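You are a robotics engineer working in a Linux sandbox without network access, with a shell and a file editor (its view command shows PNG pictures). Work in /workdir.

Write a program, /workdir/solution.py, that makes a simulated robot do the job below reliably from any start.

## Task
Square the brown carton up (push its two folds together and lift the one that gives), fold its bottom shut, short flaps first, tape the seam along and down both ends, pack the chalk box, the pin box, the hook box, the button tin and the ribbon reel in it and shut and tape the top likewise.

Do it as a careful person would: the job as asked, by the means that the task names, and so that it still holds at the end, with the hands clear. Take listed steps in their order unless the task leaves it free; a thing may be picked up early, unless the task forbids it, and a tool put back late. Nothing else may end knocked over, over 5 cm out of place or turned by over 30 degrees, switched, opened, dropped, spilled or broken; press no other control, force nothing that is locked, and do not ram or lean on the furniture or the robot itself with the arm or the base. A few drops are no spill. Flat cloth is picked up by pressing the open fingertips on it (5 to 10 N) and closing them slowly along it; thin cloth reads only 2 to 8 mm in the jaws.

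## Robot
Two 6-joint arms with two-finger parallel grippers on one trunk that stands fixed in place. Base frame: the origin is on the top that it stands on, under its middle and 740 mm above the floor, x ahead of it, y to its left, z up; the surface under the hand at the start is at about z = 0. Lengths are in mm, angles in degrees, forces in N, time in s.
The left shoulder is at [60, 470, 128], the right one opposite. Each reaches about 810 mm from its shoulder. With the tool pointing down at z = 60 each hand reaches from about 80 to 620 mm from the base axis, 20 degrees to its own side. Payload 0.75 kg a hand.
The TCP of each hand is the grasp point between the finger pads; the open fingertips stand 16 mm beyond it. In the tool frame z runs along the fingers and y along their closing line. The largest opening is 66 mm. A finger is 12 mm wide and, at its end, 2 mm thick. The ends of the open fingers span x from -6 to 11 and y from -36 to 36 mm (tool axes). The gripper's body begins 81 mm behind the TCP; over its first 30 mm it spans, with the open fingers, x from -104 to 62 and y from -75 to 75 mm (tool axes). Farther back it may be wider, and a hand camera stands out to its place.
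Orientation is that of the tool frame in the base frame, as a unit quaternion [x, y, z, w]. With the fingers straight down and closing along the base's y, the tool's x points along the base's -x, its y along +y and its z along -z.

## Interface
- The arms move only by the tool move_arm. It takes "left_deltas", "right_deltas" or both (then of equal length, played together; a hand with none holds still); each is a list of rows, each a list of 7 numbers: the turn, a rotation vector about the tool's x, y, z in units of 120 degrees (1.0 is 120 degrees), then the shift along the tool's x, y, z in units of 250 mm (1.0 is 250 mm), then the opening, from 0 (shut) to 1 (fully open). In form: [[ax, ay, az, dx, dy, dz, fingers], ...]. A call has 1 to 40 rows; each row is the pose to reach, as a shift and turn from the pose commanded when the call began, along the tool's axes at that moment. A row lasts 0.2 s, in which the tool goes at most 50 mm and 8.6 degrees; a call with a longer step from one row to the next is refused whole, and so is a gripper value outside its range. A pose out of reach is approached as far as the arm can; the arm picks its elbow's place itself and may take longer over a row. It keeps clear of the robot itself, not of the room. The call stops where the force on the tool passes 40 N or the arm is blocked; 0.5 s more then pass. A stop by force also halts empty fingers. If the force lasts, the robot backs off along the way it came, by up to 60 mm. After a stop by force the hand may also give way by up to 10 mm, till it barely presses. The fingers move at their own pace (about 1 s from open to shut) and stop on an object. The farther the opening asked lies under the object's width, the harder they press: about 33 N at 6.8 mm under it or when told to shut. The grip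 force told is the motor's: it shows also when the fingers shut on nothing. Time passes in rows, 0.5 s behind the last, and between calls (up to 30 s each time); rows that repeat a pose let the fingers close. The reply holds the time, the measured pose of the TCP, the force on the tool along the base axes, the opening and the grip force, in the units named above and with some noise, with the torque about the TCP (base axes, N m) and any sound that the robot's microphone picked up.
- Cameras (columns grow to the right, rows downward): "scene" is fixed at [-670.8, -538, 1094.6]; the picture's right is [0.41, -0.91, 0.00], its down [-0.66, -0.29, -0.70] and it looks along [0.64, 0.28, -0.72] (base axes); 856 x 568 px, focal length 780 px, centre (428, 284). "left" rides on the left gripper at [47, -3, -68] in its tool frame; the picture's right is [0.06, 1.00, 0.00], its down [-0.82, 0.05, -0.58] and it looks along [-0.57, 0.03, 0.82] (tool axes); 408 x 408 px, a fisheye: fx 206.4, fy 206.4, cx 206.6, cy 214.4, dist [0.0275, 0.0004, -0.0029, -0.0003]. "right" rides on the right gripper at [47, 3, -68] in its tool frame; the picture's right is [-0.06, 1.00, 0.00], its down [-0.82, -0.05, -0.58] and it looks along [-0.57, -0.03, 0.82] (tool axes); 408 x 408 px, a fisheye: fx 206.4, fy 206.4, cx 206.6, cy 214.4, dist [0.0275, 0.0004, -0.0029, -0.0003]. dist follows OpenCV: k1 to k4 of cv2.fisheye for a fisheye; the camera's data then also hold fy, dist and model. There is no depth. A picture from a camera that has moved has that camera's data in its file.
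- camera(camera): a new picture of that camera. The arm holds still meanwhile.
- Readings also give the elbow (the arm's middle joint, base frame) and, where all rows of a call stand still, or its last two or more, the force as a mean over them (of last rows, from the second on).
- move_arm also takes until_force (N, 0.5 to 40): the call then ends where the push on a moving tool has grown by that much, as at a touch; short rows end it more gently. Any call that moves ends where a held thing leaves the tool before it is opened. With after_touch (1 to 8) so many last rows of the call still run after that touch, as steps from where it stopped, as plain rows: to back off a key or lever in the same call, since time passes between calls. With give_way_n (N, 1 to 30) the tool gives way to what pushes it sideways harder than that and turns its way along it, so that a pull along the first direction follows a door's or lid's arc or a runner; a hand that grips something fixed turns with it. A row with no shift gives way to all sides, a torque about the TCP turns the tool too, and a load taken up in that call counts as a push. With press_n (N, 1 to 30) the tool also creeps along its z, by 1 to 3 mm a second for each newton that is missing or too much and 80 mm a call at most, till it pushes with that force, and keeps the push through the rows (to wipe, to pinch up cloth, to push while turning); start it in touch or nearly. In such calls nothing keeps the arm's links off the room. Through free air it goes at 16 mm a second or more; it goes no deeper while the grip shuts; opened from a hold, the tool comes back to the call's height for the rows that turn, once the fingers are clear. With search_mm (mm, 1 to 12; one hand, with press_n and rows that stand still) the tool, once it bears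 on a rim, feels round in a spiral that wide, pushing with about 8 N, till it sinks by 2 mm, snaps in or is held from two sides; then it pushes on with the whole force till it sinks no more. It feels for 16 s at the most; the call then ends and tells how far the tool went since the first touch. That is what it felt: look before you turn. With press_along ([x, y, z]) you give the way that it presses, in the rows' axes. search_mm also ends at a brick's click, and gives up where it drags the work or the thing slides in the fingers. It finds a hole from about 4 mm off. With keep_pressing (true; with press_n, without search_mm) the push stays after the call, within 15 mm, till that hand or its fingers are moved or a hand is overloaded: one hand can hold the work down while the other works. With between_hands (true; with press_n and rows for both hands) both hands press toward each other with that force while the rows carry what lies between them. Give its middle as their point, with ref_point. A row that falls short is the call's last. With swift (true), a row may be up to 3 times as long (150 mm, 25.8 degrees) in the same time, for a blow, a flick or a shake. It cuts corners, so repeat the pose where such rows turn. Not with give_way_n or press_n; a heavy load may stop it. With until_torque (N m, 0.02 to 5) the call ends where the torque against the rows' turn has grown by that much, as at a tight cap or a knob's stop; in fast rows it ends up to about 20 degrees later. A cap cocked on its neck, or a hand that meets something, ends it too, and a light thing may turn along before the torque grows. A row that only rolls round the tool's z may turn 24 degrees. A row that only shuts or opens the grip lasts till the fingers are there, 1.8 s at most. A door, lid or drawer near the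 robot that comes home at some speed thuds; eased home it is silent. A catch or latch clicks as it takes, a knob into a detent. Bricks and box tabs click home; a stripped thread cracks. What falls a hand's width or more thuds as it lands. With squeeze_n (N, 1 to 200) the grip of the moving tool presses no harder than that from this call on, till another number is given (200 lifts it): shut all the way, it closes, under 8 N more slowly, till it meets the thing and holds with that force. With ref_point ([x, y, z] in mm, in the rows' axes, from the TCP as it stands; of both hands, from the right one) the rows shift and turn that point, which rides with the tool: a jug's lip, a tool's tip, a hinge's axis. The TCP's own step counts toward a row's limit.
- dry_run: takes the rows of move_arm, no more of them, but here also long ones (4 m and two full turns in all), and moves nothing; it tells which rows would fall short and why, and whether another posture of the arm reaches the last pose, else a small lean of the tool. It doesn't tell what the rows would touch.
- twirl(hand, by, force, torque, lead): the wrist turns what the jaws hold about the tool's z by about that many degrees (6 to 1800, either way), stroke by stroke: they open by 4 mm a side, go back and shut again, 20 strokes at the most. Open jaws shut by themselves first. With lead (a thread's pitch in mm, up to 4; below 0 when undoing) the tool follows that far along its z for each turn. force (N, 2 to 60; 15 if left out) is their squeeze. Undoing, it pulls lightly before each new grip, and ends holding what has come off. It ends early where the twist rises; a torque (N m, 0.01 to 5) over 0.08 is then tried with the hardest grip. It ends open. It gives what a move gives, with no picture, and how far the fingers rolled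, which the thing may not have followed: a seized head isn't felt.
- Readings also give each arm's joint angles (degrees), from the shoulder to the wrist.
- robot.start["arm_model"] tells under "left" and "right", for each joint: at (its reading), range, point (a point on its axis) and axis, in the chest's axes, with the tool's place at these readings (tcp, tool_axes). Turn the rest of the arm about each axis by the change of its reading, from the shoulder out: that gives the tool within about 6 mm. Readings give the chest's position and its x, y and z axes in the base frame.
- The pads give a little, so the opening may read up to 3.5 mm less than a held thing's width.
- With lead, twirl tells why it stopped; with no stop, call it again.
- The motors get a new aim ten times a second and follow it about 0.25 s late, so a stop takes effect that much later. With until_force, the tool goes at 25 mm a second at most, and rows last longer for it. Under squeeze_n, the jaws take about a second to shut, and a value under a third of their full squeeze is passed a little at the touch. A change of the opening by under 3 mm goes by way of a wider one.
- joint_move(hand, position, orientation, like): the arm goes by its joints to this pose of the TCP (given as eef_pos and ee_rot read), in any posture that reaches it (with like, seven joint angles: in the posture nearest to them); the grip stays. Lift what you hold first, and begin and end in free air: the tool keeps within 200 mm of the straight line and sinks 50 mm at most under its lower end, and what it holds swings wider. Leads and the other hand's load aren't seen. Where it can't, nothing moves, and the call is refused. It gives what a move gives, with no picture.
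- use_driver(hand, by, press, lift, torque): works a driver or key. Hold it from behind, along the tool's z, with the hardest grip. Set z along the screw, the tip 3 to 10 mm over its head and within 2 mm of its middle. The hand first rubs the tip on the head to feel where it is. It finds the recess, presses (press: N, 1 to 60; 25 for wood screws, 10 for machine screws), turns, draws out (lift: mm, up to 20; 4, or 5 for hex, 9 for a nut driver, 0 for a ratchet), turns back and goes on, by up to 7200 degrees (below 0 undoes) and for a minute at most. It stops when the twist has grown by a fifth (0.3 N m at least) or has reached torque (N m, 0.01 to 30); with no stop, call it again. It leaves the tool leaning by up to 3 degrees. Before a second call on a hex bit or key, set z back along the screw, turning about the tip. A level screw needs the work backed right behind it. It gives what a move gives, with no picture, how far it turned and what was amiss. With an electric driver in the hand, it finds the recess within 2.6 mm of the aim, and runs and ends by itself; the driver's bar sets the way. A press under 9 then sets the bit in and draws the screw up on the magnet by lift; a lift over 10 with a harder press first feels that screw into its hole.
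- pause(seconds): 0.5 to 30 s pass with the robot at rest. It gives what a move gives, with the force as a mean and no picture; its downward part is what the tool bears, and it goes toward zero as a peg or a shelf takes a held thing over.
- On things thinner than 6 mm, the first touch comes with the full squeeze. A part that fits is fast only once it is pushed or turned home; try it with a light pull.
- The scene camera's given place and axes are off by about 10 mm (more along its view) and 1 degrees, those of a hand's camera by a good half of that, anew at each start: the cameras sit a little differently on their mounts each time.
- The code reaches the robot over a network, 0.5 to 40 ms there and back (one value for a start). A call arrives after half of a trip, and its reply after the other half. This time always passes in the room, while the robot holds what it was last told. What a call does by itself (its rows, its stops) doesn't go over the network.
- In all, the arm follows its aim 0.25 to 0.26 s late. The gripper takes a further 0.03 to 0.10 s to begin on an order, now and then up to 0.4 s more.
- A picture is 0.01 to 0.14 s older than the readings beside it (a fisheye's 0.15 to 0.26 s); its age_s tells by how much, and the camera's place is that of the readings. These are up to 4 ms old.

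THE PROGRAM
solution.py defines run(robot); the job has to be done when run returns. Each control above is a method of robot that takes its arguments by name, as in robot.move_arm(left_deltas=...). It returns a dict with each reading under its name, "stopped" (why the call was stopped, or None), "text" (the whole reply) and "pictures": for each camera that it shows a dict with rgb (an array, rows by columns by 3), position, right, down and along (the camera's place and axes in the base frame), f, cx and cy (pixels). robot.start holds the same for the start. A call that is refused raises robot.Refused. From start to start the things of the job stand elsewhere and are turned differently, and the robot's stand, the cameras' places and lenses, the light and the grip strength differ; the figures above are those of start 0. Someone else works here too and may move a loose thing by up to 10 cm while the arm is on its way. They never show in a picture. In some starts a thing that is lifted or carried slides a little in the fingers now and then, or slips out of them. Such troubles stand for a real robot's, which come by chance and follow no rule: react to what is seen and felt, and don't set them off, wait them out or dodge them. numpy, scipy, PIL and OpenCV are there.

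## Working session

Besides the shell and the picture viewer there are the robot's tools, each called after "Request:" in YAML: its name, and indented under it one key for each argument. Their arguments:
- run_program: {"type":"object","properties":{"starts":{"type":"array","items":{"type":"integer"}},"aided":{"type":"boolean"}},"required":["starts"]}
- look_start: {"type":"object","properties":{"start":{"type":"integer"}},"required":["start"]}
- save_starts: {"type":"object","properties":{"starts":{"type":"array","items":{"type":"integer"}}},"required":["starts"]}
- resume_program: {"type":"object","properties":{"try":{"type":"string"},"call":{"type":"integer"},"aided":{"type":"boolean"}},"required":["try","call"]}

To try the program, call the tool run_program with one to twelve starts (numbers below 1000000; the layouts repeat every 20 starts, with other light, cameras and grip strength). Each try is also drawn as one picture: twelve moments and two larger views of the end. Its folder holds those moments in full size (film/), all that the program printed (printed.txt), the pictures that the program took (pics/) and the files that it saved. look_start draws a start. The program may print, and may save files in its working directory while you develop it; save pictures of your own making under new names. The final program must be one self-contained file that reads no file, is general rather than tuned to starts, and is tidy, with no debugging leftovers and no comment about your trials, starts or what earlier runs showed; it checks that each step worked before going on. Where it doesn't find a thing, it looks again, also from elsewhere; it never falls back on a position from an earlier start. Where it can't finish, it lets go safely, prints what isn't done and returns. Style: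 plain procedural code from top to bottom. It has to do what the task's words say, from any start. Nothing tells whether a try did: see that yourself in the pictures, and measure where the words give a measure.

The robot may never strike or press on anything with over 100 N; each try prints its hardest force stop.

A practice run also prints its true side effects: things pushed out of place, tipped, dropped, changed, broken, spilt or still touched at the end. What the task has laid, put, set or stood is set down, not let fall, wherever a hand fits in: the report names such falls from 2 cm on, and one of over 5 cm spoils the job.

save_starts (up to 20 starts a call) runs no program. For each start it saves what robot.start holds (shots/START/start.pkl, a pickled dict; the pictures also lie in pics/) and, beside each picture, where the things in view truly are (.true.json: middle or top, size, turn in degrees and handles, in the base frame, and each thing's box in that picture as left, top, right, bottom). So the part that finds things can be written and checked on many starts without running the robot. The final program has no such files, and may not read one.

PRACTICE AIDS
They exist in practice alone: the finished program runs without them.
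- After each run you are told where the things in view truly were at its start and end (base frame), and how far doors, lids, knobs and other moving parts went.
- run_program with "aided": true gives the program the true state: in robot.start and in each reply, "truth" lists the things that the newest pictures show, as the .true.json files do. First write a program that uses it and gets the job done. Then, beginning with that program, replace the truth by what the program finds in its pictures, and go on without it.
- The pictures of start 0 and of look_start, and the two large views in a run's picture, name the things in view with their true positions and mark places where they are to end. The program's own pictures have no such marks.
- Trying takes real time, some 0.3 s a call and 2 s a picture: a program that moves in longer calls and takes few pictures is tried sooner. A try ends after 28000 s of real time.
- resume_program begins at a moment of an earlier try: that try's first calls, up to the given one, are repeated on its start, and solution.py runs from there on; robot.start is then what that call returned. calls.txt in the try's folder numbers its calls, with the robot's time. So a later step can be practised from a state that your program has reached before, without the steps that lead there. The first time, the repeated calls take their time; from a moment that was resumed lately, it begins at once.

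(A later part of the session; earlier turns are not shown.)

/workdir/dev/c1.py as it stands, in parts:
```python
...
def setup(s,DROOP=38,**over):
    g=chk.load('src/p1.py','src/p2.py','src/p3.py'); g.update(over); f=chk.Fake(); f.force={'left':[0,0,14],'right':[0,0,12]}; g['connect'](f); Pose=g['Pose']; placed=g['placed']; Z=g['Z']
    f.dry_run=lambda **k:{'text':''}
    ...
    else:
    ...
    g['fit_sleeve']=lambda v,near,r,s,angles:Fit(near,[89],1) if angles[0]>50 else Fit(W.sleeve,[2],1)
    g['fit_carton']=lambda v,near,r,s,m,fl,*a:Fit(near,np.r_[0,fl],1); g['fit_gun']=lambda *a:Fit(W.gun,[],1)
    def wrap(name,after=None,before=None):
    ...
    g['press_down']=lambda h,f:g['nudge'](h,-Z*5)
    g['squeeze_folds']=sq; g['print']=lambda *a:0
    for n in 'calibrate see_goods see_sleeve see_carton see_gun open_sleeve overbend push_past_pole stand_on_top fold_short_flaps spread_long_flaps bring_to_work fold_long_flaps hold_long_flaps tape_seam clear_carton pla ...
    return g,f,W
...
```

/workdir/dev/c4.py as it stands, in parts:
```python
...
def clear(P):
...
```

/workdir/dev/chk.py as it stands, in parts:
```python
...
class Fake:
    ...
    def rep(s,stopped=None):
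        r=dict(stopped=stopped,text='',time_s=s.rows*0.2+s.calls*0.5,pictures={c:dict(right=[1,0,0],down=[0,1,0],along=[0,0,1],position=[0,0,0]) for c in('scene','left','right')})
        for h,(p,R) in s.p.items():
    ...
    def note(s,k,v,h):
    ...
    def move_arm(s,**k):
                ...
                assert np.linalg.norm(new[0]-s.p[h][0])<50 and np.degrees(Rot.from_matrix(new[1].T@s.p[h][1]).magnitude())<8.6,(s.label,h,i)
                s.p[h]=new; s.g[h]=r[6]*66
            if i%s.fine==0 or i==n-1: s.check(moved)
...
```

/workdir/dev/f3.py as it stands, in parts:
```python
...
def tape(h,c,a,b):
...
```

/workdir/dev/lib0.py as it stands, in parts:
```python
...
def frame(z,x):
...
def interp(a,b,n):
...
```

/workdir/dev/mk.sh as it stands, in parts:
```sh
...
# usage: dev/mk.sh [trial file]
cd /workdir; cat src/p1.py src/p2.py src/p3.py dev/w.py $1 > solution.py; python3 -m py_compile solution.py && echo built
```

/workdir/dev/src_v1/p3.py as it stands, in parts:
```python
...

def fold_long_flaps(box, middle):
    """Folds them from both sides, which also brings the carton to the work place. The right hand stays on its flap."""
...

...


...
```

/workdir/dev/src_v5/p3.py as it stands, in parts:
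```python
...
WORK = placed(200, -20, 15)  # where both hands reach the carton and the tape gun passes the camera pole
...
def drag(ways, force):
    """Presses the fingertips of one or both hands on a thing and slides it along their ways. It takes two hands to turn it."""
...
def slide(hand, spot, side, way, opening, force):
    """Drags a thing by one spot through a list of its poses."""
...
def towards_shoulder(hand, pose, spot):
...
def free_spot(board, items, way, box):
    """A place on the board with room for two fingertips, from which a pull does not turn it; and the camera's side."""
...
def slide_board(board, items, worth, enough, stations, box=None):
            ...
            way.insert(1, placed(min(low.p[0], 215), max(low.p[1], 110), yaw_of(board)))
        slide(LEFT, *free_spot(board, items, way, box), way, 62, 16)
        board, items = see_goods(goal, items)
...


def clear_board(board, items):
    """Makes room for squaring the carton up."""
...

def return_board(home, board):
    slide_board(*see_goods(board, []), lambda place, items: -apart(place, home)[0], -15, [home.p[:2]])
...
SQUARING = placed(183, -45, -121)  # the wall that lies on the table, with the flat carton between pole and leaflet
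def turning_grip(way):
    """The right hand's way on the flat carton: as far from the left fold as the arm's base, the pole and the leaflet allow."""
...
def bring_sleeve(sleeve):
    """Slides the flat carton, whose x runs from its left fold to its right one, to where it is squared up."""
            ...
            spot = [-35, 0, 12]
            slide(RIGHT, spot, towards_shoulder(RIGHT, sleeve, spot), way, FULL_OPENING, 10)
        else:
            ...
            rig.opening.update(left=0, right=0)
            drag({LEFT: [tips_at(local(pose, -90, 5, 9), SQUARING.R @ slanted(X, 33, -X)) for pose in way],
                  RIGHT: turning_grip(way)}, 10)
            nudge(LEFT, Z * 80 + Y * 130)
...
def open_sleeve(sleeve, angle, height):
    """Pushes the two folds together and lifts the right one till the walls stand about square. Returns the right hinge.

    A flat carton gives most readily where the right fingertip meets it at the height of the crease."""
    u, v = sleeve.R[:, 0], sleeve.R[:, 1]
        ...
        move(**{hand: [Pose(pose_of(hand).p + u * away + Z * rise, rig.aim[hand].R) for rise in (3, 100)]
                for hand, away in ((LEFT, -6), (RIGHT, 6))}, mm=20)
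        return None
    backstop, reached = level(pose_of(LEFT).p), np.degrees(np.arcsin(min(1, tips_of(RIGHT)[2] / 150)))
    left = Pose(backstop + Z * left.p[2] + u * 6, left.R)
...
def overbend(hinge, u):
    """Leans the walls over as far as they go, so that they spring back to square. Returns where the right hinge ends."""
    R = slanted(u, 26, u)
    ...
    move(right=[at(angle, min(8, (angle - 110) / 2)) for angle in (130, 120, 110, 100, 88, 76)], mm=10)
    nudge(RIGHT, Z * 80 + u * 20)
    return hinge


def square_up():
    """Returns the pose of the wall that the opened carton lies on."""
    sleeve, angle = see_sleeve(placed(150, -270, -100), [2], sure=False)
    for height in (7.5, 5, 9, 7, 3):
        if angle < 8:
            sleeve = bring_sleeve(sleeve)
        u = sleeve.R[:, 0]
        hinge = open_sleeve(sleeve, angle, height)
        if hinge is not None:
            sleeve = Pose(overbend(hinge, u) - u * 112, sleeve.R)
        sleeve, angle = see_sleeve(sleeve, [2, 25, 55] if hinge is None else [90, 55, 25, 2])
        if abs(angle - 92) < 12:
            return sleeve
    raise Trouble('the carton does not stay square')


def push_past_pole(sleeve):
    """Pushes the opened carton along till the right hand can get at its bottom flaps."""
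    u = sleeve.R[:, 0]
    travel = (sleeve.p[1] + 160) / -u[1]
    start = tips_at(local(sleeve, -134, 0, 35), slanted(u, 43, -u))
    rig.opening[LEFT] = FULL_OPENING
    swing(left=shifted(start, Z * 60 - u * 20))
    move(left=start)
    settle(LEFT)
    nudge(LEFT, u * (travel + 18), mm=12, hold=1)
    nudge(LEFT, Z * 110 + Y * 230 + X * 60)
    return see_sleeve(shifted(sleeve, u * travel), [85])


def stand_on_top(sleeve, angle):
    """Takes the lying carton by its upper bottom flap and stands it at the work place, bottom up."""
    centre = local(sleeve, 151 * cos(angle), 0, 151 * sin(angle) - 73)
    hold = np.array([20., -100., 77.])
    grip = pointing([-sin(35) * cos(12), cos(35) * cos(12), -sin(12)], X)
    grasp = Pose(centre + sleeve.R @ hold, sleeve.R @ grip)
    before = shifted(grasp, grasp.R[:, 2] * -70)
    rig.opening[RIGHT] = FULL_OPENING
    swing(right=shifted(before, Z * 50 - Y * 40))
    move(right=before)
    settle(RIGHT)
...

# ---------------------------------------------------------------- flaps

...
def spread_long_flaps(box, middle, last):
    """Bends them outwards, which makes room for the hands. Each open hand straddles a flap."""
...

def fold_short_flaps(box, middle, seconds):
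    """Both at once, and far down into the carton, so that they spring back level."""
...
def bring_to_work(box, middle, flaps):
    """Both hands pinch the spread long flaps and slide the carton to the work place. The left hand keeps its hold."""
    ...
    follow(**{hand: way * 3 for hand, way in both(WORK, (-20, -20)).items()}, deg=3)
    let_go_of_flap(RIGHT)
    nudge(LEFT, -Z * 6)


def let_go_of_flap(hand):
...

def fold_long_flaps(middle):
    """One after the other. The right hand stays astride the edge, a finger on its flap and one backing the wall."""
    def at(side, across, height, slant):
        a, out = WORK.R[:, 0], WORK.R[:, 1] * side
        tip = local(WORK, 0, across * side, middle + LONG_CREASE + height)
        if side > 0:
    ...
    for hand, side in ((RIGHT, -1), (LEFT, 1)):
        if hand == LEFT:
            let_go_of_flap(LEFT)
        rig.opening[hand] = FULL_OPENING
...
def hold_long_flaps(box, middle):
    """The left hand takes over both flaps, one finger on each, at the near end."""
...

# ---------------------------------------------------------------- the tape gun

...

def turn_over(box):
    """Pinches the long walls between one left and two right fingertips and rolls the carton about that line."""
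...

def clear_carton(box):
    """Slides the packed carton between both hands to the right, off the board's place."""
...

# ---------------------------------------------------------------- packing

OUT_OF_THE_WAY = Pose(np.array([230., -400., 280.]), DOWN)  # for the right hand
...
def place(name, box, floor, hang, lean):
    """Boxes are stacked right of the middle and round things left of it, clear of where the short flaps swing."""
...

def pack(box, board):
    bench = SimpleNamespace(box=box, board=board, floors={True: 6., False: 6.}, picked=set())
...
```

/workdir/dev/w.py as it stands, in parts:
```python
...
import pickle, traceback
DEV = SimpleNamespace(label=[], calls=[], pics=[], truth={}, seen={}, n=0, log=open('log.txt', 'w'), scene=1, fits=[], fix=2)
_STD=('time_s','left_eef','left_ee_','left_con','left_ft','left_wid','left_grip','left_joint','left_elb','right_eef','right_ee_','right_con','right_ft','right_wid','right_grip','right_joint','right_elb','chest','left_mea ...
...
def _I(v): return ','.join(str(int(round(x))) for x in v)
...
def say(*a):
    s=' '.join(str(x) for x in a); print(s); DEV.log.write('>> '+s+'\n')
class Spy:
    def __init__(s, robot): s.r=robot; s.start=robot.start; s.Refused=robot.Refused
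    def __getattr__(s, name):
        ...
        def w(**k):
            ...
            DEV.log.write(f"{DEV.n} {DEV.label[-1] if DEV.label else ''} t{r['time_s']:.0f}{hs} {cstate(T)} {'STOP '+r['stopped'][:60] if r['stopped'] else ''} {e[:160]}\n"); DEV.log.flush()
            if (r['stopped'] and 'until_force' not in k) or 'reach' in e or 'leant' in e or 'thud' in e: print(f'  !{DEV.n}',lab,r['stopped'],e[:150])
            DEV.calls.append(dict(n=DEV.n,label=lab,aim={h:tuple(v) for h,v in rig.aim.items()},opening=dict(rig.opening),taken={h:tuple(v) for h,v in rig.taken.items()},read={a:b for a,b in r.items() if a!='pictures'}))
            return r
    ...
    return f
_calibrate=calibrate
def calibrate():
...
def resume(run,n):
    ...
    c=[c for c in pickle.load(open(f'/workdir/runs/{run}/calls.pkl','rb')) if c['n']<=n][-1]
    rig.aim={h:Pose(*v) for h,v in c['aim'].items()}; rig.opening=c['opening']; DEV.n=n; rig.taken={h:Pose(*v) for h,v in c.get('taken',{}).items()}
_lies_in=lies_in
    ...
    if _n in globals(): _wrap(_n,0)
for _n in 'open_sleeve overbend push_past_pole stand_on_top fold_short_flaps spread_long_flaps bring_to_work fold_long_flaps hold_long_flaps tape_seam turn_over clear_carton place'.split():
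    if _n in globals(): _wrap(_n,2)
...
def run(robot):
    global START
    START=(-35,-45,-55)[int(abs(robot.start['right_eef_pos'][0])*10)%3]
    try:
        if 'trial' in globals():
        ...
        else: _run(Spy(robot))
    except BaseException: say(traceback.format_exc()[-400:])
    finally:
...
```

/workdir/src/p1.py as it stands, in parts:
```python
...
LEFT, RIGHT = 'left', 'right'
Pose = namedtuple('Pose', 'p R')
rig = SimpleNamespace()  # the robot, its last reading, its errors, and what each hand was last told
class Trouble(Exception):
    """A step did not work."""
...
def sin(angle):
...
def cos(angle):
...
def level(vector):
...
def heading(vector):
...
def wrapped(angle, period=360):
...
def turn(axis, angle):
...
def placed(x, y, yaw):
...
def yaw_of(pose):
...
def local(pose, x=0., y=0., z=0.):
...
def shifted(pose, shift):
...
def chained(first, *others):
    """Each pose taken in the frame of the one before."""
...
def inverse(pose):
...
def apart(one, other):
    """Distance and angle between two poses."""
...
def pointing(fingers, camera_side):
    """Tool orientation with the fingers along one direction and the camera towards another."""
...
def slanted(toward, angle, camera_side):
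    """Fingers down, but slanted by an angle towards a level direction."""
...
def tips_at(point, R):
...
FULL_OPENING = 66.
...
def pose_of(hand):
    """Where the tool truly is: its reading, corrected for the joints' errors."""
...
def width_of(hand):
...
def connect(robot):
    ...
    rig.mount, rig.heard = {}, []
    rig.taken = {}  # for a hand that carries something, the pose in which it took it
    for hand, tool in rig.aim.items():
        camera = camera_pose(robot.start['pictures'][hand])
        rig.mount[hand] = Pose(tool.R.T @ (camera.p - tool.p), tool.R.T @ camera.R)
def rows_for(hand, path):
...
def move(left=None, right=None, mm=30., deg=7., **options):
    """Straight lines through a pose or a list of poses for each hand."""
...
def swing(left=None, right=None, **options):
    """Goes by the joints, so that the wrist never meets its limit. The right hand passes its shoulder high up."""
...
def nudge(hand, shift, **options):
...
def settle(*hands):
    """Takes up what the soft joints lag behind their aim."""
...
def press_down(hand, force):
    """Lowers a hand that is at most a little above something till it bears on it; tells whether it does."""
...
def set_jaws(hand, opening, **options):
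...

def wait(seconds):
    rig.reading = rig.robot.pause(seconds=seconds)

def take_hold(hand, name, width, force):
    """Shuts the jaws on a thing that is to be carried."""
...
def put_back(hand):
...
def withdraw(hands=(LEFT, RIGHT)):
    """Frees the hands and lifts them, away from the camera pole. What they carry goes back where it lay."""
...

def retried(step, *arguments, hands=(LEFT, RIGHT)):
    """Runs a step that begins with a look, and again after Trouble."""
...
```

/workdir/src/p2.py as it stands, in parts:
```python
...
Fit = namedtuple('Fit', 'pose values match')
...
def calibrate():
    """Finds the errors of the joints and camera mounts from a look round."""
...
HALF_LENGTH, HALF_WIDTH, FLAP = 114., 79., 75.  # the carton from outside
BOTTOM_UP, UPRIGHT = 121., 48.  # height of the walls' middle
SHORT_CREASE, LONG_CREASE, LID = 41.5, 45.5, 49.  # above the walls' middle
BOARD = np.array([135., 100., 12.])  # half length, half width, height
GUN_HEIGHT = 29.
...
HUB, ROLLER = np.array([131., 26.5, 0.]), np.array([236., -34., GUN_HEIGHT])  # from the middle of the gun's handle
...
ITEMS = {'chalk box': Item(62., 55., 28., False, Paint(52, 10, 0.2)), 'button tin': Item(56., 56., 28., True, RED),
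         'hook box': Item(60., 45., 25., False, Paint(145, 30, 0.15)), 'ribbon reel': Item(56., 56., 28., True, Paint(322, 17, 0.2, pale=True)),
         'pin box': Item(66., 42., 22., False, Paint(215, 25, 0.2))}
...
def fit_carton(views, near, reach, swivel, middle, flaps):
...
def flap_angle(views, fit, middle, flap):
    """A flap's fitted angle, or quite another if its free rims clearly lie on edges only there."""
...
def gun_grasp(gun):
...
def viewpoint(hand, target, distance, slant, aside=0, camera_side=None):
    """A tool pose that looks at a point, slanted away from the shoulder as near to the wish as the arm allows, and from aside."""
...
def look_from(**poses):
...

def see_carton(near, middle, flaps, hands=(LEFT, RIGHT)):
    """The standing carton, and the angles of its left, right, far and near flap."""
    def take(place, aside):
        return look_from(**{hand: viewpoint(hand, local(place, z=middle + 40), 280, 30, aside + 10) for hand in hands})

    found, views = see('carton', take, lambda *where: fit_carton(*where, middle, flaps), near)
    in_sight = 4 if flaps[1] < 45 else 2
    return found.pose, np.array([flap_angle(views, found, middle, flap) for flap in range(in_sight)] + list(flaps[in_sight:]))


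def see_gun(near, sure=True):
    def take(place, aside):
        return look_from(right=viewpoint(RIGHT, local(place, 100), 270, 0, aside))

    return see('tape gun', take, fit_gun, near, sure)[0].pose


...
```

```bash
cd /workdir; export OMP_NUM_THREADS=1; python3 - <<'E'
p=open('src/p1.py').read()
old=p[p.index('def retried('):]
new='''def tried(step, *arguments, hands=(LEFT, RIGHT)):
    """Returns a step's result, or else True. After Trouble it withdraws the hands and returns None."""
    try:
        return step(*arguments) or True
    except Trouble as trouble:
        print(f'Setback: {trouble}.')
        withdraw(hands)
        return None


def retried(step, *arguments, hands=(LEFT, RIGHT)):
    """Gives a step that begins with a look three tries."""
    return tried(step, *arguments, hands=hands) or tried(step, *arguments, hands=hands) or step(*arguments)


'''
p=p.replace(old,new)
p=p.replace("    rig.taken = {}  # for a hand that carries something, the pose in which it took it\n","    rig.taken = {}  # for a hand that carries something, the pose in which it took it\n    rig.gun_home = None  # that pose for the tape gun when it was first taken\n")
open('src/p1.py','w').write(p)

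p=open('src/p2.py').read()
p=p.replace('''BOARD = np.array([135.''','''UP, SHUT = (0, 0, 0, 0), (88, 88, 92, 92)  # angles of the left, right, far and near flap
FLAP_STATES = [UP, (-40, -40, 0, 0), (-40, -40, 92, 92), (50, 50, 92, 92), SHUT]
BOARD = np.array([135.''')
old=p[p.index('def see_carton('):p.index('def see_gun(')]
new='''def see_carton(near, middle, flaps, hands=(LEFT, RIGHT)):
    """The standing carton, and the angles of its flaps, which need not be the expected ones."""
    def take(place, aside):
        return look_from(**{hand: viewpoint(hand, local(place, z=middle + 40), 280, 30, aside + 10) for hand in hands})

    def fit(*where):
        expected = fit_carton(*where, middle, flaps)
        others = [fit_carton(*where, middle, state) for state in FLAP_STATES if expected.match < 0.55]
        return max([expected] + others, key=lambda one: one.match)

    found, views = see('carton', take, fit, near)
    in_sight = 4 if found.values[2] < 40 else 2
    return found.pose, np.array([flap_angle(views, found, middle, flap) for flap in range(in_sight)] + list(SHUT[in_sight:]))


'''
p=p.replace(old,new)
open('src/p2.py','w').write(p)

p=open('src/p3.py').read()
old=p[p.index('def square_up('):p.index('# ---------------------------------------------------------------- flaps')]
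new='''def square_up():
    """Returns the pose of the wall that the opened carton lies on."""
    sleeve, angle = see_sleeve(placed(150, -270, -100), [2], sure=False)
    for height in (7.5, 5, 9, 7, 3):
        if angle < 8:
            sleeve = bring_sleeve(sleeve)
        u = sleeve.R[:, 0]
        hinge = open_sleeve(sleeve, angle, height)
        if hinge is not None:
            sleeve = Pose(overbend(hinge, u) - u * 112, sleeve.R)
        sleeve, angle = see_sleeve(sleeve, [2, 25, 55] if hinge is None else [90, 55, 25, 2])
        if abs(angle - 92) < 16:
            return sleeve, angle
    raise Trouble('the carton does not stay square')


def push_past_pole(sleeve, angle):
    """Pushes the opened carton along till the right hand can get at its bottom flaps."""
    for _ in range(3):
        u = sleeve.R[:, 0]
        travel = (sleeve.p[1] + 160) / -u[1]
        if travel + 150 * cos(max(angle, 75)) * -1 < 15:
            return sleeve, angle
        start = tips_at(local(sleeve, -134, 0, 30), slanted(u, 45, -u))
        rig.opening[LEFT] = FULL_OPENING
        swing(left=shifted(start, Z * 60 - u * 20))
        move(left=start)
        settle(LEFT)
        nudge(LEFT, u * (travel + 18), mm=12, hold=1)
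        nudge(LEFT, Z * 110 + Y * 230 + X * 60)
        sleeve, angle = see_sleeve(shifted(sleeve, u * travel), [80])
    raise Trouble('the carton does not slide past the camera pole')


def stand_on_top(sleeve, angle):
    """Takes the lying carton by its upper bottom flap and stands it at the work place, bottom up."""
    centre = local(sleeve, 151 * cos(angle), 0, 151 * sin(angle) - 73)
    hold = np.array([20., -100., 77.])
    grip = pointing([-sin(35) * cos(12), cos(35) * cos(12), -sin(12)], X)
    grasp = Pose(centre + sleeve.R @ hold, sleeve.R @ grip)
    before = shifted(grasp, grasp.R[:, 2] * -70)
    rig.opening[RIGHT] = FULL_OPENING
    swing(right=shifted(before, Z * 50 - Y * 40))
    move(right=before)
    settle(RIGHT)
    move(right=grasp, hold=1)
    set_jaws(RIGHT, 0, squeeze_n=200)
    if width_of(RIGHT) < 1:
        raise Trouble('the hand has not got the flap')
    swivel = wrapped(yaw_of(WORK) + 180 - yaw_of(sleeve))
    path = []
    for tipped, moved, turned in ((20, 0, 0), (45, 0, 0), (70, 0.3, 0), (90, 0.75, 0.2), (90, 1, 0.6), (90, 1, 1)):
        R = turn(Z, swivel * turned) @ sleeve.R @ turn(X, -tipped)
        point = level(centre) * (1 - moved) + WORK.p * moved + Z * (120 * sin(tipped) + 79 * cos(tipped) + 20)
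        path.append(Pose(point + R @ hold, R @ turn(X, min(12, tipped / 5)) @ grip))
    move(right=path, mm=20, deg=6)
    settle(RIGHT)
    nudge(RIGHT, -Z * 20, mm=6, hold=1)
    set_jaws(RIGHT, 40)
    nudge(RIGHT, Z * 70)


def stand_up(sleeve, angle):
    for _ in range(3):
        tried(lambda: stand_on_top(*push_past_pole(sleeve, angle)))
        if tried(see_carton, WORK, BOTTOM_UP, UP):
            return
        sleeve, angle = see_sleeve(sleeve, [90, 70])
    raise Trouble('the carton does not stand')


'''
new=new.replace("if travel + 150 * cos(max(angle, 75)) * -1 < 15:","if travel - 150 * cos(angle) < 10:")
p=p.replace(old,new)
p=p.replace("def fold_short_flaps(box, middle, seconds):","def fold_short_flaps(box, middle):").replace("    wait(seconds)\n","    wait(14)\n")
p=p.replace("def fold_long_flaps(middle):","def fold_long_flaps(box, middle):")
p=p.replace("""        a, out = WORK.R[:, 0], WORK.R[:, 1] * side
        tip = local(WORK, 0, across * side""","""        a, out = box.R[:, 0], box.R[:, 1] * side
        tip = local(box, 0, across * side""")
p=p.replace("""        if hand == LEFT:
            let_go_of_flap(LEFT)""","""        if width_of(hand) < 12:
            let_go_of_flap(hand)""")
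old=p[p.index('# ---------------------------------------------------------------- the tape gun'):p.index('def turn_over(')]
new='''def shut_flaps(middle, flaps):
    """Folds those that are still open, the short ones first. Returns the carton, with the left hand holding it shut."""
    box, flaps = see_carton(WORK, middle, flaps)
    if min(flaps[2:]) < 82 and max(flaps[:2]) > -15:
        spread_long_flaps(box, middle, 85)
        box, flaps = see_carton(box, middle, (-33, -33, *flaps[2:]))
    if min(flaps[2:]) < 82:
        fold_short_flaps(box, middle)
        box, flaps = see_carton(box, middle, (*flaps[:2], 92, 92))
    if min(flaps[2:]) < 82:
        raise Trouble('a short flap has sprung back')
    if max(flaps[:2]) < 0:
        box = bring_to_work(box, middle, flaps)
    elif max(apart(box, WORK)[0] / 4, apart(box, WORK)[1]) > 5:
        box = slide_carton(box, middle, [WORK])
    fold_long_flaps(box, middle)
    box, flaps = see_carton(box, middle, (50, 88, 92, 92), [LEFT])
    if flaps[0] < 30 or flaps[1] < 70:
        raise Trouble('a long flap has not gone down')
    hold_long_flaps(box, middle)
    box, flaps = see_carton(box, middle, SHUT, [RIGHT])
    if min(flaps) < 70:
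        raise Trouble('a long flap has slipped from the hand')
    return box


# ---------------------------------------------------------------- the tape gun

def in_reach(hand, poses):
    return 'fall short' not in rig.robot.dry_run(**{hand + '_deltas': rows_for(hand, poses)})['text']


def take_gun(box, middle):
    """Brings it to the carton and returns its pose in the tool's frame. A gun too near the arm's base is first slid outwards."""
    gun = see_gun(placed(50, -680, 0), sure=False)
    for slides_left in (2, 1, 0):
        grasp = gun_grasp(gun)
        swing(right=shifted(grasp, Z * 130))
        if not slides_left or in_reach(RIGHT, [shifted(grasp, Y * 5)]):
            break
        goal = shifted(gun, -Y * 18)
        spot = HUB + Z * 54
        slide(RIGHT, spot, towards_shoulder(RIGHT, gun, spot), [gun, goal], 50, 14)
        gun = see_gun(goal)
    rig.opening[RIGHT] = 58
    move(right=shifted(grasp, Z * 40))
    settle(RIGHT)
    move(right=grasp, hold=1)
    settle(RIGHT)
    take_hold(RIGHT, 'tape gun', 23, 200)
    rig.taken[RIGHT] = rig.gun_home = rig.gun_home or rig.taken[RIGHT]
    nudge(RIGHT, Z * 150, mm=15)
    held = see_grip()
    nudge(RIGHT, Z * 120)
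    swing(right=gun_at(box, middle, held, *BESIDE_CARTON))
    return see_grip(held)


def gun_at(box, middle, held, place, lean):
    """The tool pose that puts the roller at a place on the lid, with the gun leaning towards the robot."""
    a, b = box.R[:, 0], box.R[:, 1]
    roller = Pose(local(box, *place) + Z * (middle + LID), turn(b, -lean) @ np.column_stack([-Z, a, -b]))
    return chained(roller, inverse(Pose(local(held, *ROLLER), held.R)))


# The roller's aim: along the seam, over the lid, and the gun's lean. The aim lies inside the carton, and the arm's give
# turns that into the pressure that makes the tape stick. At the far end the stretched arm sags by about 20 mm.
BESIDE_CARTON = (0, -235, 150), 30
UP_FAR_END = [(134, -28, 12), (105, -26, 6), (86, -21, 5), (86, -9, 7), (88, 3, 11), (92, 15, 20), (98, 27, 28)]
FAR_HALF = [(86, 30, 22), (80, 14, 16), (76, -2, 12), (45, -10, 10), (10, -12, 10)]
NEAR_HALF = [(-40, -15, 20), (-80, -15, 36), (-100, -12, 50), (-112, -6, 57), (-128, 0, 58), (-144, 2, 58), (-140, -20, 58)]
ONTO_NEAR_END = [(-124, -18, 58), (-110, -11, 58), (-98, -4, 58), (-88, 0, 58)]


def steady_from_side(box, middle):
    """The left hand leaves the seam to the gun, and presses on the left flap instead."""
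    a, b = box.R[:, 0], box.R[:, 1]
    back = b * cos(30) + a * sin(30)
    hold = tips_at(local(box, -20, 58, middle + LID + 3), slanted(-back, 48, back))
    lifted = Pose(pose_of(LEFT).p + Z * 35, rig.aim[LEFT].R)
    rig.opening[LEFT] = 30
    move(left=[lifted, shifted(lifted, b * 90), shifted(hold, Z * 40), shifted(hold, Z * 15)])
    settle(LEFT)
    move(left=shifted(hold, -Z * 22), mm=8, hold=1)


def tape_seam(box, middle, held):
    """Up the far end, along the seam and down the near end, where setting the gun upright cuts the tape."""
    a, b = box.R[:, 0], box.R[:, 1]
    trim = np.zeros(3)

    def at(along, height, lean):
        return gun_at(box, middle, held, trim + [along, 0, height], lean)

    def roller():
        return (local(chained(pose_of(RIGHT), held), *ROLLER) - local(box, z=middle + LID)) @ box.R

    def roll(*steps):
        trim[1] = np.clip(trim[1] - 0.5 * roller()[1], -15, 15)
        move(right=[at(*step) for step in steps], mm=6, deg=2.5, hold=1)

    def roll_till(reached, steps):
        for step in steps:
            if reached():
                return
            roll(step)
        if not reached():
            raise Trouble('the roller does not follow the carton')

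    press_down(LEFT, 16)
    move(right=[at(150, 40, 28), at(156, -5, 22), at(148, -28, 16)], hold=2)
    held = see_grip(held)
    trim[2] = np.clip(-48 - roller()[2], -10, 15)
    rig.heard.clear()
    for first in (0, 1, 3, 5):
        roll(*UP_FAR_END[first:first + 1 + (first > 0)])
    roll_till(lambda: roller()[0] < 108 and roller()[2] > 5, [(96, height, 28) for height in (36, 44, 52, 60)])
    trim[2] = 0
    roll(*FAR_HALF[:3])
    roll(*FAR_HALF[3:])
    steady_from_side(box, middle)
    held = see_grip(held)
    roll(*NEAR_HALF[:2])
    roll(*NEAR_HALF[2:])
    held = see_grip(held)
    trim[2] = np.clip(-22 - roller()[2], -15, 15) * 0.8
    roll(*ONTO_NEAR_END)
    roll_till(lambda: roller()[2] < -46, [(-88, height, 58) for height in range(-12, -56, -6)])
    trim[2] += (local(chained(rig.aim[RIGHT], held), *ROLLER) - local(chained(at(-88, 0, 58), held), *ROLLER))[2]
    rig.heard.clear()
    roll_till(lambda: 'snap' in rig.heard, [(-88, 3, lean) for lean in range(54, 24, -4)])
    nudge(RIGHT, -a * 55 - b * 15, mm=10)
    nudge(RIGHT, Z * 90 - b * 70, mm=15)
    lifted = shifted(rig.aim[LEFT], Z * 50)
    move(left=[lifted, shifted(lifted, Z * 50 + X * 80 + Y * 40)])
    swing(right=gun_at(box, middle, held, *BESIDE_CARTON))


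def shut_and_tape(middle, flaps):
    box = retried(shut_flaps, middle, flaps)
    tape_seam(box, middle, retried(take_gun, box, middle, hands=[RIGHT]))
    put_back(RIGHT)
    box, flaps = see_carton(box, middle, SHUT)
    if min(flaps) < 70:
        raise Trouble('the tape does not hold the flaps')
    end_views(box, middle)
    return box


# ---------------------------------------------------------------- turning over and sliding

'''
p=p.replace(old,new)
p=p.replace("""    let_go_of_flap(RIGHT)
    nudge(LEFT, -Z * 6)
""","""    let_go_of_flap(RIGHT)
    nudge(LEFT, -Z * 6)
    return WORK
""")
old=p[p.index('def clear_carton('):p.index('# ---------------------------------------------------------------- packing')]
new='''def turn_upright(box):
    for _ in range(3):
        tried(turn_over, box)
        if tried(see_carton, WORK, UPRIGHT, UP):
            return
        box, _ = see_carton(WORK, BOTTOM_UP, SHUT)
    raise Trouble('the carton does not turn over')


OFF_BOARD_PLACE = [placed(180, -25, 15), placed(177, -35, -15), placed(155, -140, -15), placed(165, -255, -5)]


def slide_carton(box, middle, way):
    """Slides it between both hands, which bear on its long walls."""
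    def both(place, gap, rise=7):
        b, height = place.R[:, 1], middle + rise
        return (tips_at(local(place, 0, HALF_WIDTH + 5 + gap, height), slanted(-b, np.interp(place.p[1], [-140, -35], [62, 25]), b)),
                tips_at(local(place, 0, -HALF_WIDTH - 7 - gap, height), slanted(b, 15, -b)))

    def go(*stages, **options):
        left, right = zip(*[both(*stage) for stage in stages])
        move(left=list(left), right=list(right), **options)

    rig.opening.update(left=FULL_OPENING, right=FULL_OPENING)
    swing(*both(box, 15, 82))
    go((box, 15))
    settle(LEFT, RIGHT)
    go((box, -4), mm=5)
    go(*[(place, -4) for place in way], mm=12, deg=3, hold=1)
    go((way[-1], 6, 12), (way[-1], 6, 112), mm=15)
    return way[-1]


'''
p=p.replace(old,new)
old=p[p.index('def pack(box'):]
new='''def open_wide():
    """Spreads the upright carton's long flaps till the hand fits between them."""
    box, flaps = see_carton(WORK, UPRIGHT, UP)
    if max(flaps[:2]) > -38:
        spread_long_flaps(box, UPRIGHT, 110)
        box, flaps = see_carton(box, UPRIGHT, (-50, -50, 0, 0))
    if max(flaps[:2]) > -38:
        raise Trouble('a long flap is in the way')
    return box


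def pack(board):
    """Returns where the board then lies."""
    bench = SimpleNamespace(box=retried(open_wide), board=board, floors={True: 6., False: 6.}, picked=set())
    swing(right=OUT_OF_THE_WAY)
    for count, name in enumerate(ITEMS):
        retried(pack_item, name, list(ITEMS)[count + 1:], bench)
    return bench.board


# ---------------------------------------------------------------- the job

def do_job(undone):
    calibrate()
    home, items = see_goods(placed(240, 100, 0), ITEMS, sure=False)
    board = clear_board(home, items)
    stand_up(*retried(square_up))
    undone.pop(0)
    box = retried(shut_and_tape, BOTTOM_UP, UP)
    undone.pop(0)
    turn_upright(box)
    board = pack(board)
    undone.pop(0)
    box = retried(shut_and_tape, UPRIGHT, (-50, -50, 0, 0))
    undone.pop(0)
    slide_carton(box, UPRIGHT, OFF_BOARD_PLACE)
    retried(return_board, home, board)
    undone.pop(0)


def run(robot):
    connect(robot)
    undone = ['squaring the carton up', 'shutting and taping its bottom', 'packing it', 'shutting and taping its top',
              'sliding the board back to its place']
    try:
        do_job(undone)
    except (Trouble, robot.Refused) as trouble:
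        print(f'Stopped: {trouble}. Not done: {", ".join(undone)}.')
        tried(withdraw, hands=[])
'''
p=p.replace(old,new)
open('src/p3.py','w').write(p)
E
grep -n "see_sleeve" src/p3.py
```

```text
166:        sleeve, _ = see_sleeve(way[-1], [2])
254:    sleeve, angle = see_sleeve(placed(150, -270, -100), [2], sure=False)
262:        sleeve, angle = see_sleeve(sleeve, [2, 25, 55] if hinge is None else [90, 55, 25, 2])
282:        sleeve, angle = see_sleeve(shifted(sleeve, u * travel), [80])
319:        sleeve, angle = see_sleeve(sleeve, [90, 70])
```

```bash
cd /workdir; export OMP_NUM_THREADS=1; python3 - <<'E'
p=open('src/p3.py').read()
old=p[p.index("    def roll(*steps):"):p.index("    nudge(RIGHT, -a * 55 - b * 15, mm=10)")]
new='''    def roll(*steps):
        for step in steps:
            trim[1] = np.clip(trim[1] - 0.4 * roller()[1], -15, 15)
            move(right=at(*step), mm=6, deg=2.5, hold=1)

    def roll_till(reached, first, change):
        for step in first + np.outer(range(8), change):
            roll(step)
            if reached():
                return step
        raise Trouble('the tape gun does not do its work')

    press_down(LEFT, 16)
    move(right=[at(150, 40, 28), at(156, -5, 22), at(148, -28, 16)], hold=2)
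    held = see_grip(held)
    trim[2] = np.clip(-48 - roller()[2], -10, 15)
    roll(*UP_FAR_END)
    roll_till(lambda: roller()[0] < 108 and roller()[2] > 5, (96, 37, 28), (0, 5, 0))
    trim[2] = 0
    roll(*FAR_HALF)
    steady_from_side(box, middle)
    held = see_grip(held)
    roll(*NEAR_HALF)
    held = see_grip(held)
    trim[2] = np.clip(-22 - roller()[2], -15, 15) * 0.8
    roll(*ONTO_NEAR_END)
    low = roll_till(lambda: roller()[2] < -46, (-88, 0, 58), (0, -8, 0))
    rig.heard.clear()
    roll_till(lambda: 'snap' in rig.heard, low + (0, 3, -4), (0, 0, -4))
'''
p=p.replace(old,new)
p=p.replace("ONTO_NEAR_END = [(-124, -18, 58), (-110, -11, 58), (-98, -4, 58), (-88, 0, 58)]","ONTO_NEAR_END = [(-124, -18, 58), (-110, -11, 58), (-98, -4, 58)]")
p=p.replace('''Returns the right hinge.

    A flat''','''Returns their right hinge.

    A flat''')
p=p.replace("""                for hand, away in ((LEFT, -6), (RIGHT, 6))}, mm=20)
        return None
""","""                for hand, away in ((LEFT, -6), (RIGHT, 6))}, mm=20)
        raise Trouble('the fold does not give')
""")
p=p.replace("Returns where the right hinge ends.","Returns the pose of the wall below.")
p=p.replace("""    nudge(RIGHT, Z * 80 + u * 20)
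    return hinge
""","""    nudge(RIGHT, Z * 80 + u * 20)
    return placed(*(hinge - u * 112)[:2], heading(u))
""")
old=p[p.index("def square_up("):p.index("def push_past_pole(")]
new='''def square_up():
    """Returns the pose of the wall that the opened carton lies on, and the angle of the walls."""
    sleeve, angle = see_sleeve(placed(150, -270, -100), [2], sure=False)
    for height in (7.5, 5, 9, 7, 3):
        if angle < 8:
            sleeve = bring_sleeve(sleeve)
        opened = tried(lambda: overbend(open_sleeve(sleeve, angle, height), sleeve.R[:, 0]))
        sleeve, angle = see_sleeve(opened or sleeve, [90, 55, 25, 2] if opened else [2, 25, 55, 90])
        if abs(angle - 92) < 16:
            return sleeve, angle
    raise Trouble('the carton does not stay square')


'''
p=p.replace(old,new)
p=p.replace("stand_up(*retried(square_up))","stand_up(*square_up())")
p=p.replace("            slide(RIGHT, spot, towards_shoulder(RIGHT, sleeve, spot), way, FULL_OPENING, 10)","            tried(slide, RIGHT, spot, towards_shoulder(RIGHT, sleeve, spot), way, FULL_OPENING, 10)")
p=p.replace("""            drag({LEFT: [tips_at(local(pose, -90, 5, 9), SQUARING.R @ slanted(X, 33, -X)) for pose in way],
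                  RIGHT: turning_grip(way)}, 10)""","""            tried(drag, {LEFT: [tips_at(local(pose, -90, 5, 9), SQUARING.R @ slanted(X, 33, -X)) for pose in way],
                         RIGHT: turning_grip(way)}, 10)""")
p=p.replace("        slide(LEFT, *free_spot(board, items, way, box), way, 62, 16)","        tried(slide, LEFT, *free_spot(board, items, way, box), way, 62, 16)")
p=p.replace("    retried(return_board, home, board)","    return_board(home, board)")
open('src/p3.py','w').write(p)

w=open('dev/w.py').read()
w=w.replace("scene=1, fits=[], fix=2)","scene=1, fits=[], fix=0)")
w=w.replace("""    s=' '.join(str(x) for x in a); print(s); DEV.log.write('>> '+s+'\\n')""","""    s=' '.join(str(x) for x in a); DEV.log.write('>> '+s+'\\n')
import builtins
def print(*a): say('PRINT',DEV.n,*a); DEV.log.flush()""")
w=w.replace("print(f'  !{DEV.n}',lab,r['stopped'],e[:150])","say(f'!{DEV.n}',lab,r['stopped'],e[:250])")
w=w.replace("""    global START
    START=(-35,-45,-55)[int(abs(robot.start['right_eef_pos'][0])*10)%3]
""","")
w=w.replace("say(traceback.format_exc()[-400:])","say('CRASH',traceback.format_exc()[-900:])")
w=w.replace("turn_over clear_carton place'","turn_over slide_carton place'")
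w=w.replace("taken={h:tuple(v) for h,v in rig.taken.items()},read","taken={h:tuple(v) for h,v in rig.taken.items()},home=rig.gun_home and tuple(rig.gun_home),read")
w=w.replace("for h,v in c.get('taken',{}).items()}","for h,v in c.get('taken',{}).items()}; rig.gun_home=c.get('home') and Pose(*c['home'])")
w=w.replace("_calibrate=calibrate","""_see_carton=see_carton
def see_carton(*a):
    r=_see_carton(*a); note('  flaps',_I(r[1])); return r
_calibrate=calibrate""")
open('dev/w.py','w').write(w)
c=open('dev/c1.py').read()
c=c.replace("tape_seam clear_carton place","tape_seam slide_carton place")
c=c.replace("g['fit_gun']=lambda *a:Fit(W.gun,[],1)","g['fit_gun']=lambda *a:Fit(W.gun,[],1); g['flap_angle']=lambda v,fit,m,k:fit.values[k+1]")
c=c.replace("g['squeeze_folds']=sq; g['print']=lambda *a:0","g['squeeze_folds']=sq; f.snap=True")
open('dev/c1.py','w').write(c)
c=open('dev/chk.py').read()
c=c.replace("r=dict(stopped=stopped,text='',","r=dict(stopped=stopped,text='heard: snap' if s.calls%5==0 else '',")
c=c.replace("s.p[h]=new; s.g[h]=r[6]*66","s.p[h]=new; s.g[h]=r[6]*66 if r[6] else (22 if h in s.extra else 3)")
open('dev/chk.py','w').write(c)
E
python3 dev/c1.py 7 53 2>&1 | cut -c1-260 | tail -32
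```

```text
hold_long_flaps pole 43 l#170[123, -38, 168]
see_gun 
take_gun q6 9 r#181[51, -656, 299]
tape_seam pole 31 l#199[99, 49, 198]; hh 11 l#199[115, -9, 198]
put_back 
end_views 
turn_over wall 5 l#245[161, 101, 199]; leaf 11 r#242[222, -128, 190]
see_carton^ wall 8 l#246[159, 96, 210]
spread_long_flaps^ 
see_goods^ 
pick:chalk box 
place:chalk box reach 19 l#273[205, -38, 205]
lies_in^ 
drag^ 
pick:button tin 
place:button tin reach 10 l#320[189, 0, 90]; q6 10 l#320[189, 0, 90]
pick:hook box 
place:hook box reach 19 l#338[205, -38, 205]
pick:ribbon reel 
place:ribbon reel reach 24 l#372[190, 1, 98]
pick:pin box 
place:pin box reach 19 l#390[205, -38, 205]
fold_short_flaps^ 
bring_to_work^ 
fold_long_flaps^ leaf 10 r#439[243, -220, 89]
hold_long_flaps^ pole 10 l#455[123, -38, 95]
see_gun^ 
take_gun^ q6 9 r#466[51, -656, 299]
tape_seam^ pole 9 l#469[123, -38, 90]; hh 11 l#484[115, -9, 125]
end_views^ 
slide_carton^ 
547 1119.7 4
```

```bash
cd /workdir; export OMP_NUM_THREADS=1; cat > /tmp/st.py <<'E'
import sys; sys.path.insert(0,'/workdir/dev')
import c1,chk,numpy as np
g,f,W=c1.setup(7,53); placed=g['placed']
for x,y,yaw,ang in [(129,-146,-123,80),(117,-142,-123,71),(117,-155,-124,85),(134,-143,-121,70),(116,-148,-124,72),(137,-142,-124,77),(105,-155,-125,92),(110,-140,-123,80)]:
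    f.W={}; g['swing'](right=g['Pose'](np.array([200.,-300,300]),g['DOWN'])); f.W={}
    g['stand_on_top'](placed(x,y,yaw),ang); w=f.W['stand_on_top']; print(x,y,yaw,ang,{k:(round(v[0]),v[3]) for k,v in w.items() if k in('pole','leaf','self','reach') or v[0]<10})
E
python3 /tmp/st.py; python3 dev/c1.py 7 53 2>&1 | cut -c1-260 | head -16
```

```text
129 -146 -123 80 {'reach': (131, [201, -100, 290]), 'q6': (5, [-48, -173, 217]), 'pole': (33, [20, -130, 153]), 'leaf': (99, [196, -292, 292]), 'self': (154, [-48, -173, 217])}
117 -142 -123 71 {'reach': (131, [201, -100, 290]), 'q6': (2, [-73, -188, 211]), 'pole': (52, [2, -182, 221]), 'leaf': (99, [195, -291, 292]), 'self': (147, [-73, -188, 211])}
117 -155 -124 85 {'reach': (131, [201, -100, 290]), 'q6': (4, [-53, -168, 219]), 'pole': (29, [21, -130, 172]), 'leaf': (99, [196, -291, 292]), 'self': (153, [-53, -168, 219])}
134 -143 -121 70 {'reach': (131, [201, -100, 290]), 'q6': (5, [-57, -198, 210]), 'pole': (61, [25, -161, 194]), 'leaf': (99, [194, -291, 291]), 'self': (148, [-57, -198, 210])}
116 -148 -124 72 {'reach': (131, [201, -100, 290]), 'q6': (2, [-73, -189, 212]), 'pole': (51, [2, -182, 222]), 'leaf': (99, [195, -291, 292]), 'self': (146, [-73, -189, 212])}
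137 -142 -124 77 {'reach': (131, [201, -100, 290]), 'q6': (5, [-45, -172, 216]), 'pole': (30, [24, -131, 151]), 'leaf': (99, [196, -292, 292]), 'self': (154, [-45, -172, 216])}
105 -155 -125 92 {'reach': (118, [-54, -110, 169]), 'q6': (3, [-54, -150, 219]), 'pole': (12, [20, -113, 172]), 'leaf': (99, [197, -290, 292]), 'self': (154, [-54, -150, 219])}
110 -140 -123 80 {'reach': (127, [-67, -127, 167]), 'q6': (3, [-67, -167, 217]), 'pole': (33, [17, -135, 206]), 'leaf': (99, [196, -291, 292]), 'self': (152, [-67, -167, 217])}
calibrate q6 8 l#5[340, 235, 318]
see_goods 
drag wall 14 l#33[159, 259, 98]; pole 43 l#51[110, -137, 17]
see_sleeve q6 9 r#89[139, -112, 379]
 
open_sleeve 
overbend 
push_past_pole 
stand_on_top q6 4 r#96[-66, -173, 220]; pole 39 r#101[19, -138, 207]
see_carton 
spread_long_flaps 
fold_short_flaps 
bring_to_work 
fold_long_flaps 
hold_long_flaps pole 43 l#170[123, -38, 168]
see_gun 
```

```bash
cd /workdir; export OMP_NUM_THREADS=1; python3 - <<'E'
p=open('src/p3.py').read()
p=p.replace("    hold = np.array([20., -100., 77.])","    hold = np.array([np.clip(48 - 90 * cos(angle), 20, 40), -100., 77.])")
p=p.replace("    swing(right=shifted(before, Z * 50 - Y * 40))","    swing(right=shifted(before, Z * 30 - Y * 25))")
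p=p.replace("travel = (sleeve.p[1] + 160) / -u[1]","travel = (sleeve.p[1] + 165) / -u[1]")
open('src/p3.py','w').write(p)
E
python3 /tmp/st.py;  python3 dev/c1.py 7 53 2>&1 | cut -c1-260 | sed -n 6,10p
```

```text
129 -146 -123 80 {'reach': (134, [189, -103, 290]), 'q6': (6, [-55, -168, 197]), 'pole': (36, [18, -169, 210]), 'leaf': (99, [196, -291, 291]), 'self': (155, [-55, -168, 197])}
117 -142 -123 71 {'reach': (131, [201, -100, 290]), 'q6': (5, [-73, -173, 191]), 'pole': (40, [3, -169, 206]), 'leaf': (99, [196, -290, 291]), 'self': (151, [-73, -173, 191])}
117 -155 -124 85 {'reach': (136, [181, -105, 290]), 'q6': (4, [-64, -169, 199]), 'pole': (35, [11, -168, 212]), 'leaf': (99, [196, -290, 292]), 'self': (152, [-64, -169, 199])}
134 -143 -121 70 {'reach': (131, [201, -100, 290]), 'q6': (7, [-57, -183, 190]), 'pole': (42, [31, -183, 206]), 'leaf': (99, [196, -291, 291]), 'self': (155, [-57, -183, 190])}
116 -148 -124 72 {'reach': (131, [200, -100, 290]), 'q6': (4, [-73, -174, 192]), 'pole': (39, [3, -170, 207]), 'leaf': (99, [196, -290, 291]), 'self': (150, [-73, -174, 192])}
137 -142 -124 77 {'reach': (133, [193, -102, 290]), 'q6': (7, [-49, -163, 196]), 'pole': (30, [24, -167, 209]), 'leaf': (99, [197, -291, 291]), 'self': (156, [-49, -163, 196])}
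105 -155 -125 92 {'reach': (123, [-65, -126, 169]), 'q6': (4, [-65, -151, 199]), 'pole': (18, [14, -152, 214]), 'leaf': (99, [197, -290, 292]), 'self': (153, [-65, -151, 199])}
110 -140 -123 80 {'reach': (129, [-74, -137, 167]), 'q6': (4, [-74, -162, 197]), 'pole': (31, [5, -160, 212]), 'leaf': (99, [197, -290, 292]), 'self': (152, [-74, -162, 197])}
open_sleeve 
overbend 
push_past_pole 
stand_on_top q6 4 r#96[-79, -180, 200]
see_carton 
```

```bash
cd /workdir; export OMP_NUM_THREADS=1; sed -i 's/shifted(before, Z \* 30 - Y \* 25)/shifted(before, Z * 35 - Y * 45)/; s/(sleeve.p\[1\] + 165)/(sleeve.p[1] + 170)/' src/p3.py; python3 /tmp/st.py | cut -c1-140;  python3 dev/c1.py 7 53 2>&1 | cut -c1-260 | sed -n 6,10p; dev/mk.sh
```

```text
129 -146 -123 80 {'reach': (134, [189, -103, 290]), 'q6': (5, [-55, -188, 202]), 'pole': (45, [19, -144, 171]), 'leaf': (99, [195, -291, 291
117 -142 -123 71 {'reach': (131, [201, -100, 290]), 'q6': (4, [-73, -193, 196]), 'pole': (52, [43, -191, 217]), 'leaf': (99, [195, -290, 291
117 -155 -124 85 {'reach': (136, [181, -105, 290]), 'q6': (3, [-64, -189, 204]), 'pole': (48, [10, -147, 172]), 'leaf': (99, [195, -291, 291
134 -143 -121 70 {'reach': (131, [201, -100, 290]), 'q6': (6, [-57, -203, 195]), 'pole': (57, [26, -199, 208]), 'leaf': (99, [195, -291, 291
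116 -148 -124 72 {'reach': (131, [200, -100, 290]), 'q6': (3, [-73, -194, 197]), 'pole': (53, [42, -191, 218]), 'leaf': (99, [195, -290, 291
137 -142 -124 77 {'reach': (133, [193, -102, 290]), 'q6': (6, [-49, -183, 201]), 'pole': (38, [20, -137, 151]), 'leaf': (99, [195, -291, 291
105 -155 -125 92 {'reach': (123, [-65, -126, 169]), 'q6': (3, [-65, -171, 204]), 'pole': (31, [19, -137, 207]), 'leaf': (99, [196, -291, 292
110 -140 -123 80 {'reach': (129, [-74, -137, 167]), 'q6': (3, [-74, -182, 202]), 'pole': (45, [11, -145, 206]), 'leaf': (99, [195, -290, 292
open_sleeve 
overbend 
push_past_pole 
stand_on_top q6 3 r#96[-82, -205, 205]
see_carton 
built
```

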